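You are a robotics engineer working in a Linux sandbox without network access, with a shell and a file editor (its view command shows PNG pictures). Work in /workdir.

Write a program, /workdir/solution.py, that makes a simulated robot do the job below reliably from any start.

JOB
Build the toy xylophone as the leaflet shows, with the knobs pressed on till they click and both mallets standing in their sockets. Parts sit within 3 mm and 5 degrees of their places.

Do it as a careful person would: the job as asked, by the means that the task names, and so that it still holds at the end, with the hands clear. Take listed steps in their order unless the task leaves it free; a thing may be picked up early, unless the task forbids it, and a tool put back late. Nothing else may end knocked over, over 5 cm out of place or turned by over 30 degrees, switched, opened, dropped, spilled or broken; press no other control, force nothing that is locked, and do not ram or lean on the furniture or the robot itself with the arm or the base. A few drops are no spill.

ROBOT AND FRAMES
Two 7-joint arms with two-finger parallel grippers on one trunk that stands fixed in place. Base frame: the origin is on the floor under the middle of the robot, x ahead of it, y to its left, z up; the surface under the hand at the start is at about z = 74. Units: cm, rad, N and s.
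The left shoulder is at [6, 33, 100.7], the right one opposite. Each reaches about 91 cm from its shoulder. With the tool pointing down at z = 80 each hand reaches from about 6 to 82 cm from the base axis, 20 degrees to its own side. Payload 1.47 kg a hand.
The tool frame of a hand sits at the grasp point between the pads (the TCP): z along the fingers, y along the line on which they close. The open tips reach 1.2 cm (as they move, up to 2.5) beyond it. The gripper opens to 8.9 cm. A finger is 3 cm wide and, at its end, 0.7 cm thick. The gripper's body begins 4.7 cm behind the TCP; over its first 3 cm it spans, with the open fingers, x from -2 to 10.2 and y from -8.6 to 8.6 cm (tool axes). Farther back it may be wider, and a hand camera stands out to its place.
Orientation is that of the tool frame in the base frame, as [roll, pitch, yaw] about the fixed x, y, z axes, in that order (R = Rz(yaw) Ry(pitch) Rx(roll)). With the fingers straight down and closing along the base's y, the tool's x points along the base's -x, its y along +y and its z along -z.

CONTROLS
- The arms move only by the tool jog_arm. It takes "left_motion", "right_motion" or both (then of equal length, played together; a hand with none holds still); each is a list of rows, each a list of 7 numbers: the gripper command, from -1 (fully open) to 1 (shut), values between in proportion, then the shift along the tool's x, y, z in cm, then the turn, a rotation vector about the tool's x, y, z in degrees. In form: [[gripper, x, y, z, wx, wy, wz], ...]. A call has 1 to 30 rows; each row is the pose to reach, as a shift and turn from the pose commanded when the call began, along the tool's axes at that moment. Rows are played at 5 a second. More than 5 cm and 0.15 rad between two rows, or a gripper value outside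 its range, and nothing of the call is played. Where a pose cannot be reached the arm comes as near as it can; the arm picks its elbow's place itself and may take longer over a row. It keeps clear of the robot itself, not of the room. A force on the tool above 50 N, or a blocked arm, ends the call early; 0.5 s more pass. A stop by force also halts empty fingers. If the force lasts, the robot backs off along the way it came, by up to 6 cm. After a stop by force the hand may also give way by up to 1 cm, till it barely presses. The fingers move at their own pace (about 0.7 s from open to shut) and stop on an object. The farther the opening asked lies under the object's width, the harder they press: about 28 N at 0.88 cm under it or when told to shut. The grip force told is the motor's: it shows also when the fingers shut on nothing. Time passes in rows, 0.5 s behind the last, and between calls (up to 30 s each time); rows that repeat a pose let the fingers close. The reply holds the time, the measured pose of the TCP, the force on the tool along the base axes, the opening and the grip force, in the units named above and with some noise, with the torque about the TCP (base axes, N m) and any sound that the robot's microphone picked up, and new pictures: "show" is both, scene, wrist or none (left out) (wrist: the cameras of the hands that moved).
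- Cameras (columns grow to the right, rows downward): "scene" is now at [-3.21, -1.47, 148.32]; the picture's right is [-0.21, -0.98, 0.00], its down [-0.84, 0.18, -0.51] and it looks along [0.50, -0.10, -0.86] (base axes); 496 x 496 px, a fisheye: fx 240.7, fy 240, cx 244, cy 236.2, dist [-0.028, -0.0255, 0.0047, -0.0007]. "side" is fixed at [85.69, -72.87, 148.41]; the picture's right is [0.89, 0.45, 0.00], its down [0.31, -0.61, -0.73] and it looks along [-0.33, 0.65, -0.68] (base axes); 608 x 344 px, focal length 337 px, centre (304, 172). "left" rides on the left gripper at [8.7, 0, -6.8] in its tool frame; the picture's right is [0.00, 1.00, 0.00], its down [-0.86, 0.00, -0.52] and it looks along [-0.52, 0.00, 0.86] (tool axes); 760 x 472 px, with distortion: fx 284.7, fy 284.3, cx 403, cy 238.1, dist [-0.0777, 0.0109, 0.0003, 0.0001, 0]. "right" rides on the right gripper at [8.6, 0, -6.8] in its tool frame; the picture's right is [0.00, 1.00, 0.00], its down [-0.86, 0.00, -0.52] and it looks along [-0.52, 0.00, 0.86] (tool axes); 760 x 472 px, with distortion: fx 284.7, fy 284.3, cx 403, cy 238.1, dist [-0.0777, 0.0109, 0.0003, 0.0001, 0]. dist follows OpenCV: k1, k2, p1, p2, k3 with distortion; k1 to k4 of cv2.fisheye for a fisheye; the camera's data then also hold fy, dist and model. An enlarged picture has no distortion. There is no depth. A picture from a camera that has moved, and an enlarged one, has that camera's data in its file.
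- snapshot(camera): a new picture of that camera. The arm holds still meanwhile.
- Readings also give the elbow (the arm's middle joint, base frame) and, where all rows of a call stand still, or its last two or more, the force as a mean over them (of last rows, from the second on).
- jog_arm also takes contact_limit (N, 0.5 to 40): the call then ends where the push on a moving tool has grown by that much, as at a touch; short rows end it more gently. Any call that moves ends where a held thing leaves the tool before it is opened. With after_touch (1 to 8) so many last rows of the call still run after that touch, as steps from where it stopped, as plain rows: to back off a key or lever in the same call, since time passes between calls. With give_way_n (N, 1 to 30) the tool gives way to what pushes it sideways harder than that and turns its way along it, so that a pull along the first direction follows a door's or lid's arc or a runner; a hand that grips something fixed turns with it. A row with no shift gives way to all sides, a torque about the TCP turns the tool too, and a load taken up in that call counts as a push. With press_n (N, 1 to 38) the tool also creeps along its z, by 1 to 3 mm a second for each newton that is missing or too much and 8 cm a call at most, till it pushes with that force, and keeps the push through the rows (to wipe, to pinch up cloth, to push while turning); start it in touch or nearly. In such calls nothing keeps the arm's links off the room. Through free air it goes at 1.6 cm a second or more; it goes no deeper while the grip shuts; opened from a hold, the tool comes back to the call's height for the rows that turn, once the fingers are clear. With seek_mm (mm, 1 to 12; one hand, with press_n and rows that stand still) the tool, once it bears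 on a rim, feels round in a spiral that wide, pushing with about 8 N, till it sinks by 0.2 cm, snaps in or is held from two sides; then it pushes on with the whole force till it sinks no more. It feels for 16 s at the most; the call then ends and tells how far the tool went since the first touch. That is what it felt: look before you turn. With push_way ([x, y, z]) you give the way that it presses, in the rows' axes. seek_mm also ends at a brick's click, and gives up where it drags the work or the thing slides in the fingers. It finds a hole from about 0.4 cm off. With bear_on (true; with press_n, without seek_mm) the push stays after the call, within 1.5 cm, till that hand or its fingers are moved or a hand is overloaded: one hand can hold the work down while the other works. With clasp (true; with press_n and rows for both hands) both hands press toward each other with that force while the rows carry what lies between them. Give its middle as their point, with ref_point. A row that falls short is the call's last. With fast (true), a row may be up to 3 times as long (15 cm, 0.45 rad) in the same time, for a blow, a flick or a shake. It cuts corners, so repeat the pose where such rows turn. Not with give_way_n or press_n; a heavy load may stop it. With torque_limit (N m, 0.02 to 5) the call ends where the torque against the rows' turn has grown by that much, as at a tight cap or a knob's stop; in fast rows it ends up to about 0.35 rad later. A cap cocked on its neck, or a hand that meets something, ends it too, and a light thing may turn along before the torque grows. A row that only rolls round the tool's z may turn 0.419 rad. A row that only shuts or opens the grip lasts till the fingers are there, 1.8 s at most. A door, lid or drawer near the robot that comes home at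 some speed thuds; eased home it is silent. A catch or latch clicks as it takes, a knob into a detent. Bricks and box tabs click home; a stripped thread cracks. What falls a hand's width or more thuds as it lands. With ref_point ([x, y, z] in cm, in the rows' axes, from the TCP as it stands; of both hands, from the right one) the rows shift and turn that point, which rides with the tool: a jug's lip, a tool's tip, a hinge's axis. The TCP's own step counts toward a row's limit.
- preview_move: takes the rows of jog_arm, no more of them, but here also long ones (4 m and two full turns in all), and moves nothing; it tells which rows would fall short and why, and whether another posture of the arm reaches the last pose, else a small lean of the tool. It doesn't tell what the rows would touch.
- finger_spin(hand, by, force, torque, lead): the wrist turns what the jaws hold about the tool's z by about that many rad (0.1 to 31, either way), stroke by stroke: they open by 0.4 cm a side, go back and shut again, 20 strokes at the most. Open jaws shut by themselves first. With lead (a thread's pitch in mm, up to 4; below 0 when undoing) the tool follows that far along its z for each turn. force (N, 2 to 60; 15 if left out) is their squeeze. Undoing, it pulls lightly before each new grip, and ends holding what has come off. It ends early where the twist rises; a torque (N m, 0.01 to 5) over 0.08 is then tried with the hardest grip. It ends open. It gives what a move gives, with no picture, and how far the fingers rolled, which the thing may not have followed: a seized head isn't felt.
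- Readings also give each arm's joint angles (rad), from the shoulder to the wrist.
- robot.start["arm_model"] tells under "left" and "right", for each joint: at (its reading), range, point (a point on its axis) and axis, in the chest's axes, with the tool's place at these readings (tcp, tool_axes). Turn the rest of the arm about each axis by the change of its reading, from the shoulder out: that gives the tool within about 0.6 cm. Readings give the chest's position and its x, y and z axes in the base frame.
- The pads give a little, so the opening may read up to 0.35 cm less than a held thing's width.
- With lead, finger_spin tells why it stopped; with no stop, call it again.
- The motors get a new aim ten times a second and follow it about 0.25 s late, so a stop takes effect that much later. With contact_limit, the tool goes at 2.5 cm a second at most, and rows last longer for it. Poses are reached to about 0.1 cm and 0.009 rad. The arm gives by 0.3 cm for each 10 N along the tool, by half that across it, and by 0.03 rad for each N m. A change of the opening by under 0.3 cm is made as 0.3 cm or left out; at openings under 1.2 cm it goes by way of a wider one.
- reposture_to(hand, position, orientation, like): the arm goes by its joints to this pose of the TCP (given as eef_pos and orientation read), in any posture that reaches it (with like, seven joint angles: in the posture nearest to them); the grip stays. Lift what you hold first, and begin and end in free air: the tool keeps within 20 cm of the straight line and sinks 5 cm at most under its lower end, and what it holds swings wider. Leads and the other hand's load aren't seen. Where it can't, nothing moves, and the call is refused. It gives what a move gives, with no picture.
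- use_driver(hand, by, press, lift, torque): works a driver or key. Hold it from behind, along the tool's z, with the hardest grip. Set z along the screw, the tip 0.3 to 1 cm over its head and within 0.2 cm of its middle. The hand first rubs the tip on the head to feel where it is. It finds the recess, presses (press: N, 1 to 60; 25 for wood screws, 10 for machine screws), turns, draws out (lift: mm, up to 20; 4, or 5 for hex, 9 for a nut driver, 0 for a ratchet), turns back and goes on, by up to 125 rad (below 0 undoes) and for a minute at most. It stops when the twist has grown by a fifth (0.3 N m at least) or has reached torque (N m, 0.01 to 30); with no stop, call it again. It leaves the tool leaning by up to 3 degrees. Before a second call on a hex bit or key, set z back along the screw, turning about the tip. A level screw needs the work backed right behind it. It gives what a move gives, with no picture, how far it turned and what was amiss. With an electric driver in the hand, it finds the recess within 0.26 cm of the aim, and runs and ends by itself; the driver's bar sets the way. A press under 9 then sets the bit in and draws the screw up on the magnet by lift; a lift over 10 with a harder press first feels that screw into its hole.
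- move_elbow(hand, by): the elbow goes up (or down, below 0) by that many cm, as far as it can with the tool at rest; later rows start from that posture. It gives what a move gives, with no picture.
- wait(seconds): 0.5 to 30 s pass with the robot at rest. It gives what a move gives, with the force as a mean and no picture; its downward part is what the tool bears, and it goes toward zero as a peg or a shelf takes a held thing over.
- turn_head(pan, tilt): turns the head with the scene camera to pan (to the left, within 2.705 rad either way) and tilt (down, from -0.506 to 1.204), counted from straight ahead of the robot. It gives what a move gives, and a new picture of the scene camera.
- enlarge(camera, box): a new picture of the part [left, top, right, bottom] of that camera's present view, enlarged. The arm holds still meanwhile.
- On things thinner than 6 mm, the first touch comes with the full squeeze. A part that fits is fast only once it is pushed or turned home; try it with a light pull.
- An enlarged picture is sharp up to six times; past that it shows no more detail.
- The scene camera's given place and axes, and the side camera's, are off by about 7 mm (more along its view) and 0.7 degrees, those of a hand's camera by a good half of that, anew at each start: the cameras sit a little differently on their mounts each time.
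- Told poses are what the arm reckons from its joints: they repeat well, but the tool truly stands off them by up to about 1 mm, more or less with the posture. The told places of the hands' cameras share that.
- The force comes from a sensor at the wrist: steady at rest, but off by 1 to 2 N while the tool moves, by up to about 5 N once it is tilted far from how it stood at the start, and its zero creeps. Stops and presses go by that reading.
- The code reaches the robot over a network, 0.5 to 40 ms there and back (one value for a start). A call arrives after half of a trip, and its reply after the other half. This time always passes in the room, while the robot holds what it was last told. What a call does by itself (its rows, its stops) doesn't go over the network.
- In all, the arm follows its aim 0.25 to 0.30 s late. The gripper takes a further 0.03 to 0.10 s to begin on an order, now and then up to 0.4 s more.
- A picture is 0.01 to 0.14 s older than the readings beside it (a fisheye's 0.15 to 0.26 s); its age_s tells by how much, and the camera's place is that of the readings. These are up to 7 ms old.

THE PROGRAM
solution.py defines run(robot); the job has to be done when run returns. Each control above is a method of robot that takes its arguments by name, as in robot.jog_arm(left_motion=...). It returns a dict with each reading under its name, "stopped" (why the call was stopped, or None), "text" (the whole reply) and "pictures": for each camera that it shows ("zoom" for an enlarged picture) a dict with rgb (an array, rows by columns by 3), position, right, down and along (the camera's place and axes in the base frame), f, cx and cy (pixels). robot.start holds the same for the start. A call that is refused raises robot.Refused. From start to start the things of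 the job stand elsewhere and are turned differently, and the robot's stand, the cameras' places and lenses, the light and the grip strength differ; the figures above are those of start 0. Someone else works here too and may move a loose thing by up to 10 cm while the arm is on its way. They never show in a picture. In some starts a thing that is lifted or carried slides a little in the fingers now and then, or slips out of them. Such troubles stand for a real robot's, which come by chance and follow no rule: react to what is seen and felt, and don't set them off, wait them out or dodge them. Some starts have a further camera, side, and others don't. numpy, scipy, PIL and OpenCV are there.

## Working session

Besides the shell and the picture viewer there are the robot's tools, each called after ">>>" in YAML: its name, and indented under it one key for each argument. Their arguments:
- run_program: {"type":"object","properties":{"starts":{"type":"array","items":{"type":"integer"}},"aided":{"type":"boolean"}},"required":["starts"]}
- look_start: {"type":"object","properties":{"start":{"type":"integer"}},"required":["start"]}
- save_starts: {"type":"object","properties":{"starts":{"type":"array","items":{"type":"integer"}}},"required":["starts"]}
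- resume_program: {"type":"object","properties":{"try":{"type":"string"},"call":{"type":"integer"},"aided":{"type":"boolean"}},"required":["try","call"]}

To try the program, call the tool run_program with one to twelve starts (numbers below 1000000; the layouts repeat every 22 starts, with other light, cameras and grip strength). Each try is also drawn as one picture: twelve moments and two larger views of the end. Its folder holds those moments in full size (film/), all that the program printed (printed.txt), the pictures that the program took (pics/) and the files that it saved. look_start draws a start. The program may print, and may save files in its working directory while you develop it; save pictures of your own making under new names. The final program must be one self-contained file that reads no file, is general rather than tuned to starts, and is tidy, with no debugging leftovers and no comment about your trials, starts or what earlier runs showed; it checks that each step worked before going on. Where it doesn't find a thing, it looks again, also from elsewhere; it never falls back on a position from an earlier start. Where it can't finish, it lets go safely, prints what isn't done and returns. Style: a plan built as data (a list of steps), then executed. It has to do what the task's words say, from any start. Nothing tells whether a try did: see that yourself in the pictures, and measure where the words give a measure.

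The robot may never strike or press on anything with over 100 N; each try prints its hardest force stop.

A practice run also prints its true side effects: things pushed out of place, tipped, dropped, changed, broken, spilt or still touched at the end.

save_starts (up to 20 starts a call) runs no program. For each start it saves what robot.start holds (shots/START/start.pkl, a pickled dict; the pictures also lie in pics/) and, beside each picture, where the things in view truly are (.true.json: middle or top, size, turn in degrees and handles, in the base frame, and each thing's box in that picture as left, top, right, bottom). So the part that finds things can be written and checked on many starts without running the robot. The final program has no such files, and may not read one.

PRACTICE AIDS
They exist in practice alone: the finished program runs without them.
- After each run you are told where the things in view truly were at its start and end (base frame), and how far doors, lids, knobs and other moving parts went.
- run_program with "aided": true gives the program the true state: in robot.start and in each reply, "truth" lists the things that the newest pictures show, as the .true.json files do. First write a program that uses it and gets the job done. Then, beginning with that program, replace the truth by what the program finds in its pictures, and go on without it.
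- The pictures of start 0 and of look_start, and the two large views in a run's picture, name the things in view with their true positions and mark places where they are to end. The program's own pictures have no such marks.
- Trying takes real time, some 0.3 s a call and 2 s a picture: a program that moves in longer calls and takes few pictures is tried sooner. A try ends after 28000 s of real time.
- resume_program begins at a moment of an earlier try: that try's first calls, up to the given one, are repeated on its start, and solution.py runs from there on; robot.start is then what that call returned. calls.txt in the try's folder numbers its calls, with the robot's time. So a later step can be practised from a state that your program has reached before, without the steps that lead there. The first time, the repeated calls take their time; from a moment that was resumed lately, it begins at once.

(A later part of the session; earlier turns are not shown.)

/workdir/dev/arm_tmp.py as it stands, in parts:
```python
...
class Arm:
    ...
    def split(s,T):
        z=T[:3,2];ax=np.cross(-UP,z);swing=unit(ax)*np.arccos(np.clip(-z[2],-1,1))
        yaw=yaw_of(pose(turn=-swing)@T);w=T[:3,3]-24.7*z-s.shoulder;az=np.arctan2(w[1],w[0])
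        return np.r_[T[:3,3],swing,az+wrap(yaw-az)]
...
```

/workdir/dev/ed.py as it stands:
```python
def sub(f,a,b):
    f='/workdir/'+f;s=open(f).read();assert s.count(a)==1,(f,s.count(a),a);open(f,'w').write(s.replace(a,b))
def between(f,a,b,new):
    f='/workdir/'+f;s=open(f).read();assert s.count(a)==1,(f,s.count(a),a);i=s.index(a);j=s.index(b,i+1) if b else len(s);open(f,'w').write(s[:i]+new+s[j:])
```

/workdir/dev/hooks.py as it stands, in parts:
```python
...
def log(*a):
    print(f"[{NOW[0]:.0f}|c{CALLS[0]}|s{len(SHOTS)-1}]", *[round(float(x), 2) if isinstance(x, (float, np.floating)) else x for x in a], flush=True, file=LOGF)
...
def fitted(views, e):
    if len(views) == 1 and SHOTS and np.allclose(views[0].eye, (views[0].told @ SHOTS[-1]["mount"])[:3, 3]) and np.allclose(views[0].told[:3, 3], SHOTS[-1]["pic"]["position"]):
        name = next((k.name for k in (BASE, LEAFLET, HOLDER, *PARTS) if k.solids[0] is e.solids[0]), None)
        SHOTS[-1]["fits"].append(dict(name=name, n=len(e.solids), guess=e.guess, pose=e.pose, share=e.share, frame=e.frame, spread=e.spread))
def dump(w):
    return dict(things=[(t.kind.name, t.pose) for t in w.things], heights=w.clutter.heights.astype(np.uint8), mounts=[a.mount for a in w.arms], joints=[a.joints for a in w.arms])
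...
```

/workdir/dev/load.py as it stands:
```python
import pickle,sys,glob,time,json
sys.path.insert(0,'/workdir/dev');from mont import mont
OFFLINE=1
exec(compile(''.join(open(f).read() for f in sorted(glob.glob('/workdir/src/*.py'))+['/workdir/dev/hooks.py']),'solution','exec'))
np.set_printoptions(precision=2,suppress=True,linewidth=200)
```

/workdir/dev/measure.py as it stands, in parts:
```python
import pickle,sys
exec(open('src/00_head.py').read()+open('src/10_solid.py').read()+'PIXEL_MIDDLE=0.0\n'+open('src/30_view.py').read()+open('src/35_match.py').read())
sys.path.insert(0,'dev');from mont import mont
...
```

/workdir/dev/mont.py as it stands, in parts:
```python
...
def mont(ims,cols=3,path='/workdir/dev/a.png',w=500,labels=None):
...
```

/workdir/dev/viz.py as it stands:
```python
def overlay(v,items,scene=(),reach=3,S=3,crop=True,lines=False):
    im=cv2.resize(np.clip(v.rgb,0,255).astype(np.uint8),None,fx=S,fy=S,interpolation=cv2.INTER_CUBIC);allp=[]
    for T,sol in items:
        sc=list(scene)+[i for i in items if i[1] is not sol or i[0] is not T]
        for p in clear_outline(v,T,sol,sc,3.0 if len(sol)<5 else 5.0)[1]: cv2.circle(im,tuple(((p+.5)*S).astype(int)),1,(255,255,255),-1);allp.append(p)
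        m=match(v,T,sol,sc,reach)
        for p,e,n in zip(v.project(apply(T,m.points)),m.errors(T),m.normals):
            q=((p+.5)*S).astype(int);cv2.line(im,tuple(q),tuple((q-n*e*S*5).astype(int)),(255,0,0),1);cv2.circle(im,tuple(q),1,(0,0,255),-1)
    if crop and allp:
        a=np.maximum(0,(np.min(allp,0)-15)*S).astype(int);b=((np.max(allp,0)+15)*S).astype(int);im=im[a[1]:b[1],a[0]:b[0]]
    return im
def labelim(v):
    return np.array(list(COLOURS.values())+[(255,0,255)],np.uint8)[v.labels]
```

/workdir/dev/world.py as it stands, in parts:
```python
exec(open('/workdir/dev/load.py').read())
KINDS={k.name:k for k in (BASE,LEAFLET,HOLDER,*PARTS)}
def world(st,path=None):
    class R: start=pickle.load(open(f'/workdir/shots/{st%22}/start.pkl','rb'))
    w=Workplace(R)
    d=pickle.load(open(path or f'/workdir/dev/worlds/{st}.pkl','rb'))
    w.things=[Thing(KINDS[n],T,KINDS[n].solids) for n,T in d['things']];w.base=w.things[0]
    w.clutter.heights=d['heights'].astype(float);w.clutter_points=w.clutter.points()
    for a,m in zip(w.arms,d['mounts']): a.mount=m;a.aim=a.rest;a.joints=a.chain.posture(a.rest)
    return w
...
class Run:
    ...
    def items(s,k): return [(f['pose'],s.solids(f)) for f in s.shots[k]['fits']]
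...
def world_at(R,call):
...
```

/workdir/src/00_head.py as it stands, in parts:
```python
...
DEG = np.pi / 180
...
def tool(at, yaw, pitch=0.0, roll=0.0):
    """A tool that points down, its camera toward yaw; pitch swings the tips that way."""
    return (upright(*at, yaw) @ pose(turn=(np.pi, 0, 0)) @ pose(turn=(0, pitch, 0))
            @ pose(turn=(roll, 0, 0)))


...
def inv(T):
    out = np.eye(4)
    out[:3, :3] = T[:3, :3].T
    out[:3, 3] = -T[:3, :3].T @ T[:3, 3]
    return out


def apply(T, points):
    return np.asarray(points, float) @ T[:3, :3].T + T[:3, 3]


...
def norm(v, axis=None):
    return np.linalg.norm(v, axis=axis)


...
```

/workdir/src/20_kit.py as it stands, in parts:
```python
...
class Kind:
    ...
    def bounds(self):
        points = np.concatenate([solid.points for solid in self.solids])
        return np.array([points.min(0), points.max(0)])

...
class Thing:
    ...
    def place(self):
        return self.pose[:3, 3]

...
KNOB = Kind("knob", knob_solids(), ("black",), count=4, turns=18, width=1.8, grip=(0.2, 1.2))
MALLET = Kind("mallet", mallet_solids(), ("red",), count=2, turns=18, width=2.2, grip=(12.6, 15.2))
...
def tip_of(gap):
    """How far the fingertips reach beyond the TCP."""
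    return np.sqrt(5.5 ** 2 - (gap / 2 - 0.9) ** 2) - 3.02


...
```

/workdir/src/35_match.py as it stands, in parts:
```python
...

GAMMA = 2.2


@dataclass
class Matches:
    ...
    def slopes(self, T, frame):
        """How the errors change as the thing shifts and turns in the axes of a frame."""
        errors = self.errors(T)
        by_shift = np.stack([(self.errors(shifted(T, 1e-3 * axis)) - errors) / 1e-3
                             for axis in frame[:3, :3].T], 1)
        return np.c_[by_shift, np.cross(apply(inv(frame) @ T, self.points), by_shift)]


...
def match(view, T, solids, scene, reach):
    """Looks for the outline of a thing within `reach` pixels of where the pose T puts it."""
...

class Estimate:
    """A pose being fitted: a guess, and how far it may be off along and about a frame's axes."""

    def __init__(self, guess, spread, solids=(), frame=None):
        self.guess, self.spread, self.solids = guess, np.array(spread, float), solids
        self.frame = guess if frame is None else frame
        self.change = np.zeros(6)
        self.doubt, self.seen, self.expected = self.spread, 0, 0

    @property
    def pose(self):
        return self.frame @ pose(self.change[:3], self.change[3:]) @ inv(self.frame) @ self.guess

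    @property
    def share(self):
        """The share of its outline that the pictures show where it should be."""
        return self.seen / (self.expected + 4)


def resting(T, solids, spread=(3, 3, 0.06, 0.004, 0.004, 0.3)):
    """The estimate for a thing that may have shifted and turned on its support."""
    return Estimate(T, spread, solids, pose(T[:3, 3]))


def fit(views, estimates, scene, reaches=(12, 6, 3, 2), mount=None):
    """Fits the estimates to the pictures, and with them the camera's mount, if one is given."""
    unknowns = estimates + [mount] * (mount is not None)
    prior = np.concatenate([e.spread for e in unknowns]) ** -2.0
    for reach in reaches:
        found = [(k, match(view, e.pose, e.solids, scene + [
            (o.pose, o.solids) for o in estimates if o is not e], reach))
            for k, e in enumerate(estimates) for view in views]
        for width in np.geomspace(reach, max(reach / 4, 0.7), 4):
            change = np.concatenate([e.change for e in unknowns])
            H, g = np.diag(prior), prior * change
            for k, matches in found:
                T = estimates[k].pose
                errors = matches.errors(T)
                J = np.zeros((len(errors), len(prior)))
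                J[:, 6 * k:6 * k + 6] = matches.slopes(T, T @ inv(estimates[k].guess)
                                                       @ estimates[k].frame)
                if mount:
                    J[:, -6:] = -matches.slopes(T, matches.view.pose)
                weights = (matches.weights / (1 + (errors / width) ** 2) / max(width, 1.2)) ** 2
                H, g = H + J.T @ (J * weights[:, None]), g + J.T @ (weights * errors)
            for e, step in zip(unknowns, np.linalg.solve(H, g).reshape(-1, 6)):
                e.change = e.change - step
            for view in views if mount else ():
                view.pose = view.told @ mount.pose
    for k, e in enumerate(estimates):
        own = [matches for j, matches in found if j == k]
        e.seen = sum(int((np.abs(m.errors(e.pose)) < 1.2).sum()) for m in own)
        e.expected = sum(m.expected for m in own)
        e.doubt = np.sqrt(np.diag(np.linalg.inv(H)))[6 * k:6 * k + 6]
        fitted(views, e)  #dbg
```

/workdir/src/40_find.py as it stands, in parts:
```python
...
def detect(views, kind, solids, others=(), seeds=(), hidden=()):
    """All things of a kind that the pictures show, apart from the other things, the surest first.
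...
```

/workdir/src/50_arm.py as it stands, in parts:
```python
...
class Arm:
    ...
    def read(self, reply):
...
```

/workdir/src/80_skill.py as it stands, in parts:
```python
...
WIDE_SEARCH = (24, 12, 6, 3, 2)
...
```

```bash
cd /workdir && python3 - <<'E'
import sys;sys.path.insert(0,'/workdir/dev')
from ed import *
between('src/35_match.py','class Estimate:','def resting(','''class Estimate:
    """A pose being fitted: a guess, and how far it may be off along and about a frame's axes.

    A seventh unknown is the swell: by how many pixels the whole outline looks too wide."""

    def __init__(self, guess, spread, solids=(), frame=None):
        self.guess, self.spread, self.solids = guess, np.r_[spread, SWELL], solids
        self.frame = guess if frame is None else frame
        self.change = np.zeros(7)
        self.doubt, self.seen, self.expected = self.spread, 0, 0

    @property
    def pose(self):
        return self.frame @ pose(self.change[:3], self.change[3:6]) @ inv(self.frame) @ self.guess

    @property
    def share(self):
        """The share of its outline that the pictures show where it should be."""
        return self.seen / (self.expected + 4)


''')
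between('src/35_match.py','def fit(views',None,'''def fit(views, estimates, scene, reaches=(12, 6, 3, 2), mount=None):
    """Fits the estimates to the pictures, and with them the camera's mount, if one is given."""
    unknowns = estimates + [mount] * (mount is not None)
    prior = np.concatenate([e.spread for e in unknowns]) ** -2.0
    for reach in reaches:
        found = [(k, match(view, e.pose, e.solids, scene + [
            (o.pose, o.solids) for o in estimates if o is not e], reach))
            for k, e in enumerate(estimates) for view in views]
        for width in np.geomspace(reach, max(reach / 4, 0.7), 4):
            H, g = np.diag(prior), prior * np.concatenate([e.change for e in unknowns])
            for k, matches in found:
                e, T = estimates[k], estimates[k].pose
                errors = matches.errors(T) + e.change[6]
                J = np.zeros((len(errors), len(unknowns), 7))
                J[:, k, :6], J[:, k, 6] = matches.slopes(T, T @ inv(e.guess) @ e.frame), 1
                if mount:
                    J[:, -1, :6] = -matches.slopes(T, matches.view.pose)
                J = J.reshape(len(errors), len(prior))
                weights = (matches.weights / (1 + (errors / width) ** 2) / max(width, 1.2)) ** 2
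                H, g = H + J.T @ (J * weights[:, None]), g + J.T @ (weights * errors)
            for e, step in zip(unknowns, np.linalg.solve(H, g).reshape(-1, 7)):
                e.change = e.change - step
            for view in views if mount else ():
                view.pose = view.told @ mount.pose
    for k, e in enumerate(estimates):
        own = [matches for j, matches in found if j == k]
        e.seen = sum(int((np.abs(m.errors(e.pose) + e.change[6]) < 1.2).sum()) for m in own)
        e.expected = sum(m.expected for m in own)
        e.doubt = np.sqrt(np.diag(np.linalg.inv(H)))[7 * k:7 * k + 6]
        fitted(views, e)  #dbg


''')
sub('src/35_match.py','GAMMA = 2.2\n','GAMMA = 2.2\nSWELL = 0.4     # px\n')
E
cat > dev/mkheld.py <<'E'
# collects in-hand pictures with the anchored hold and the truth
exec(open('/workdir/dev/world.py').read())
out=[]
for f in sorted(glob.glob(f'/workdir/runs/{sys.argv[1]}_start*/log.txt')):
    name=f.split('/')[3];R=Run(name)
    for l in open(f):
        if 'MOVE' in l: ref=None;lay='LAY' in l;touched=False
        if ' lower' in l or 'touch at' in l: touched=True
        if ' held ' in l and 'loose' in l and not lay and not touched:
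            k=int(l.split(']')[0].split('|s')[1]);h=R.shots[k];v=R.view(k);f0=h['fits'][0];kind=KINDS[f0['name']]
            if ref is None: ref=inv(v.tool)@f0['guess'];n=0
            c=[t for t in h['truth'] or [] if kind.name in t['name'] and 'holder' not in t['name'] and norm(t['centre']-v.tool[:3,3])<10 and t['tilt']<10]
            base=[x for x in h['fits'] if x['name']=='base'];n+=1
            if c: out.append(dict(run=name,k=k,kind=kind.name,held=ref,truth=min(c,key=lambda t:norm(t['centre']-v.tool[:3,3])),base=base[0] if base else None,n=n,call=h['call']))
pickle.dump(out,open('/tmp/held.pkl','wb'));print(len(out))
E
python3 dev/mkheld.py 013
cat > dev/theld.py <<'E'
exec(open('/workdir/dev/world.py').read())
D=pickle.load(open('/tmp/held.pkl','rb'));runs={};res={}
VAR=eval(sys.argv[1]);only=sys.argv[2] if len(sys.argv)>2 else ''
for d in D:
    if only not in d['kind']: continue
    R=runs.setdefault(d['run'],None) or Run(d['run']);runs[d['run']]=R;v=R.view(d['k']);kind=KINDS[d['kind']]
    w=world_at(R,d['call']);guess=v.tool@d['held'];me=min((t for t in w.things if t.kind is kind),key=lambda t:norm(t.place-guess[:3,3]) if d['n']==1 else 0)
    scene=[(t.pose,t.solids) for t in w.things if t.kind is not kind and t is not w.base]+[(d['base']['pose'] if d['base'] else w.base.pose,w.base.solids)]
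    pads=guess@pose(apply(inv(d['held']),(0,0,tip_of(kind.width)-.5)))
    for i,sp in enumerate(VAR):
        sp=list(sp)
        if kind is MALLET: sp[3]=sp[4]=.05
        e=Estimate(guess,sp,kind.solids,pads);fit([v],[e],scene,WIDE_SEARCH)
        mid=kind.bounds.mean(0);err=(apply(e.pose,mid)-d['truth']['centre'])@guess[:3,:3];e0=(apply(guess,mid)-d['truth']['centre'])@guess[:3,:3]
        tilt=np.arccos(e.pose[2,2])/DEG
        res.setdefault(('bar' if 'bar' in kind.name else kind.name,i),[]).append([*err,tilt-d['truth']['tilt'],e.share,*e0,e.change[6],d['k'],int(d['run'].split('start')[1])])
for k,x in sorted(res.items()):
    x=np.array(x);sl=np.abs(x[:,[5,7]]).max(1)>.22
    print(k,len(x),'mean',x[:,:4].mean(0),'sd',x[:,:4].std(0),'max',np.abs(x[:,:4]).max(0),'share',np.percentile(x[:,4],[0,5,50]),'| slid',sl.sum(),np.sqrt((x[sl][:,[0,2]]**2).mean(0)) if sl.any() else '')
pickle.dump(res,open('/tmp/res.pkl','wb'))
E
time python3 dev/theld.py '[(.5,.15,.01,.002,.002,.02),(.3,.15,.15,.005,.02,.02),(.3,.15,.08,.005,.01,.02)]'
```

```text
477
('bar', 0) 280 mean [ 0.02 -0.03  0.03  0.11] sd [0.08 0.09 0.08 0.35] max [0.27 0.24 0.46 3.12] share [0.53 0.73 0.83] | slid 18 [0.13 0.26]
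('bar', 1) 280 mean [ 0.02 -0.03  0.    0.2 ] sd [0.08 0.09 0.05 0.34] max [0.21 0.24 0.31 2.08] share [0.68 0.75 0.84] | slid 18 [0.11 0.11]
('bar', 2) 280 mean [ 0.02 -0.03  0.01  0.16] sd [0.08 0.09 0.06 0.32] max [0.2  0.24 0.42 2.1 ] share [0.53 0.76 0.84] | slid 18 [0.12 0.17]
('keeper strip', 0) 88 mean [ 0.   -0.03  0.21  0.  ] sd [0.06 0.08 0.26 0.53] max [0.15 0.2  0.63 2.75] share [0.71 0.8  0.88] | slid 36 [0.05 0.52]
('keeper strip', 1) 88 mean [ 0.01 -0.03  0.14  0.36] sd [0.06 0.08 0.19 0.42] max [0.15 0.2  0.47 1.23] share [0.71 0.83 0.92] | slid 36 [0.04 0.37]
('keeper strip', 2) 88 mean [ 0.01 -0.03  0.19  0.28] sd [0.06 0.08 0.24 0.49] max [0.15 0.2  0.59 1.71] share [0.71 0.84 0.91] | slid 36 [0.04 0.47]
('knob', 0) 21 mean [-0.2  -0.85  0.66  0.33] sd [0.8  2.32 1.51 0.93] max [3.74 8.67 6.08 4.42] share [0.65 0.68 0.79] | slid 5 [1.68 3.38]
('knob', 1) 21 mean [-0.23 -0.85  0.64  0.31] sd [0.8  2.32 1.52 0.92] max [3.75 8.67 6.07 4.37] share [0.65 0.7  0.79] | slid 5 [1.69 3.37]
('knob', 2) 21 mean [-0.22 -0.85  0.65  0.32] sd [0.8  2.32 1.51 0.92] max [3.75 8.67 6.08 4.41] share [0.65 0.68 0.79] | slid 5 [1.69 3.38]
('mallet', 0) 12 mean [ 0.04 -0.01  0.02  0.29] sd [0.1  0.04 0.05 0.26] max [0.22 0.07 0.09 0.66] share [0.78 0.78 0.92] | slid 0 
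('mallet', 1) 12 mean [ 0.   -0.01 -0.02  0.26] sd [0.08 0.04 0.04 0.25] max [0.18 0.07 0.09 0.59] share [0.75 0.76 0.92] | slid 0 
('mallet', 2) 12 mean [ 0.03 -0.01  0.    0.27] sd [0.1  0.04 0.04 0.27] max [0.24 0.07 0.07 0.61] share [0.76 0.77 0.92] | slid 0 
('rail', 0) 76 mean [ 0.03 -0.01 -0.    0.16] sd [0.07 0.1  0.06 0.13] max [0.22 0.25 0.14 0.62] share [0.71 0.77 0.85] | slid 2 [0.19 0.05]
('rail', 1) 76 mean [ 0.02 -0.01  0.06  0.24] sd [0.07 0.1  0.06 0.18] max [0.23 0.25 0.19 0.7 ] share [0.74 0.78 0.86] | slid 2 [0.21 0.05]
('rail', 2) 76 mean [ 0.03 -0.01  0.02  0.2 ] sd [0.07 0.1  0.05 0.14] max [0.22 0.25 0.15 0.5 ] share [0.73 0.77 0.86] | slid 2 [0.2  0.01]
real	1m11.536s
user	1m11.158s
sys	0m0.467s
```

```bash
cd /workdir && python3 dev/theld.py '[(.5,.15,.01,.002,.002,.02),(.3,.15,.15,.005,.02,.02),(.3,.15,.3,.005,.005,.02)]' knob >/dev/null; python3 - <<'E'
import pickle,numpy as np
np.set_printoptions(precision=2,suppress=True,linewidth=200)
r=pickle.load(open('/tmp/res.pkl','rb'));a,b,c=(np.array(r['knob',i]) for i in range(3))
print(np.c_[a[:,[10,9,5,7]],a[:,[0,2,4,8]],b[:,[0,2,4,8]],c[:,[0,2,4,8]]][np.abs(a[:,5:8]).max(1)<1])
E
```

```text
[[  0.   101.    -0.07   0.    -0.06   0.     0.87  -0.24  -0.11  -0.04   0.84  -0.15  -0.14  -0.08   0.83  -0.1 ]
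 [  0.   102.    -0.     0.08  -0.     0.08   0.87  -0.22  -0.05   0.03   0.82  -0.14  -0.08  -0.     0.81  -0.1 ]
 [  0.   103.     0.03   0.07   0.03   0.07   0.84  -0.2   -0.01   0.03   0.73  -0.14  -0.05  -0.01   0.78  -0.1 ]
 [  1.   123.    -0.02  -0.     0.04  -0.     0.85  -0.22  -0.    -0.06   0.84  -0.11  -0.03  -0.09   0.81  -0.06]
 [  1.   124.    -0.02   0.06   0.02   0.06   0.74  -0.09   0.     0.04   0.72  -0.03  -0.01   0.02   0.7   -0.01]
 [  1.   125.    -0.08  -0.01  -0.03  -0.01   0.79  -0.13  -0.05  -0.04   0.77  -0.06  -0.07  -0.06   0.76  -0.02]
 [ 10.   151.    -0.09   0.04  -0.03   0.04   0.69  -0.21  -0.08  -0.02   0.7   -0.15  -0.12  -0.06   0.73  -0.08]
 [ 10.   154.    -0.06   0.08  -0.09   0.08   0.79  -0.16  -0.12   0.05   0.82  -0.12  -0.14   0.03   0.81  -0.08]
 [ 10.   155.    -0.03   0.08  -0.07   0.08   0.77  -0.09  -0.09   0.07   0.78  -0.08  -0.11   0.03   0.69  -0.09]
 [ 10.   156.    -0.02   0.05  -0.05   0.05   0.71  -0.14  -0.08   0.02   0.74  -0.11  -0.09   0.01   0.74  -0.08]
 [ 10.   160.     0.08  -0.14  -0.22  -0.14   0.77   0.15  -0.15  -0.07   0.79   0.02  -0.11  -0.04   0.79  -0.06]
 [ 10.   161.     0.09  -0.14  -0.2   -0.14   0.75   0.11  -0.14  -0.08   0.79   0.    -0.1   -0.04   0.76  -0.06]
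 [ 19.   128.    -0.21   0.14  -0.14   0.14   0.88  -0.32  -0.21   0.07   0.87  -0.15  -0.24   0.04   0.87  -0.07]
 [ 19.   133.    -0.1    0.09  -0.07   0.09   0.87  -0.29  -0.13   0.04   0.87  -0.14  -0.16   0.01   0.87  -0.08]
 [ 19.   134.     0.12   0.11   0.14   0.11   0.79  -0.22   0.09   0.07   0.79  -0.12   0.07   0.05   0.79  -0.06]
 [ 19.   135.     0.1    0.08   0.12   0.08   0.85  -0.22   0.08   0.04   0.79  -0.11   0.06   0.02   0.8   -0.06]
 [ 19.   138.    -0.26   0.11  -0.16   0.11   0.87  -0.28  -0.22   0.05   0.88  -0.13  -0.25   0.02   0.87  -0.05]]
```

```bash
cd /workdir
cat > /tmp/t.py <<'E'
exec(open('/workdir/dev/world.py').read())
ims=[]
for r in ('013_start0','013_start10','013_start19','013_start21'):
    R=Run(r);v=R.view(9);ims.append(np.clip(v.rgb,0,255).astype(np.uint8))
    w=world_at(R,400);vs=[R.view(k) for k in range(16)]
    print([(t.place.round(1),round(t.share,2)) for t in detect(vs,KNOB,KNOB.solids,[t for t in w.things if t.kind is not KNOB])])
mont(ims,2,w=760)
E
python3 /tmp/t.py
```

```text
[(array([59.8, 17.8, 74. ]), 0.8), (array([69. , 38.6, 74. ]), 0.79), (array([66.3, 44.4, 74. ]), 0.79), (array([74.9, 34. , 74. ]), 0.79), (array([75.2, 32.9, 74. ]), 0.75), (array([69.2, 37.5, 74. ]), 0.73), (array([66.4, 43.2, 74. ]), 0.71)]
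[(array([56.3, 48.5, 74. ]), 0.79), (array([51.7, 47.7, 74. ]), 0.79), (array([68.5, 46.3, 74. ]), 0.79), (array([74.9, 50.2, 74. ]), 0.79)]
[(array([68. , 38.6, 74. ]), 0.79), (array([88.6, 38.3, 74. ]), 0.79), (array([72.1, 39.4, 74. ]), 0.79), (array([49.1, 33.4, 74. ]), 0.76)]
[(array([60.2, 23. , 74. ]), 0.79), (array([67.3, 24.9, 74. ]), 0.79), (array([80.8, 16.6, 74. ]), 0.79), (array([88. , 16.4, 74. ]), 0.78)]
```

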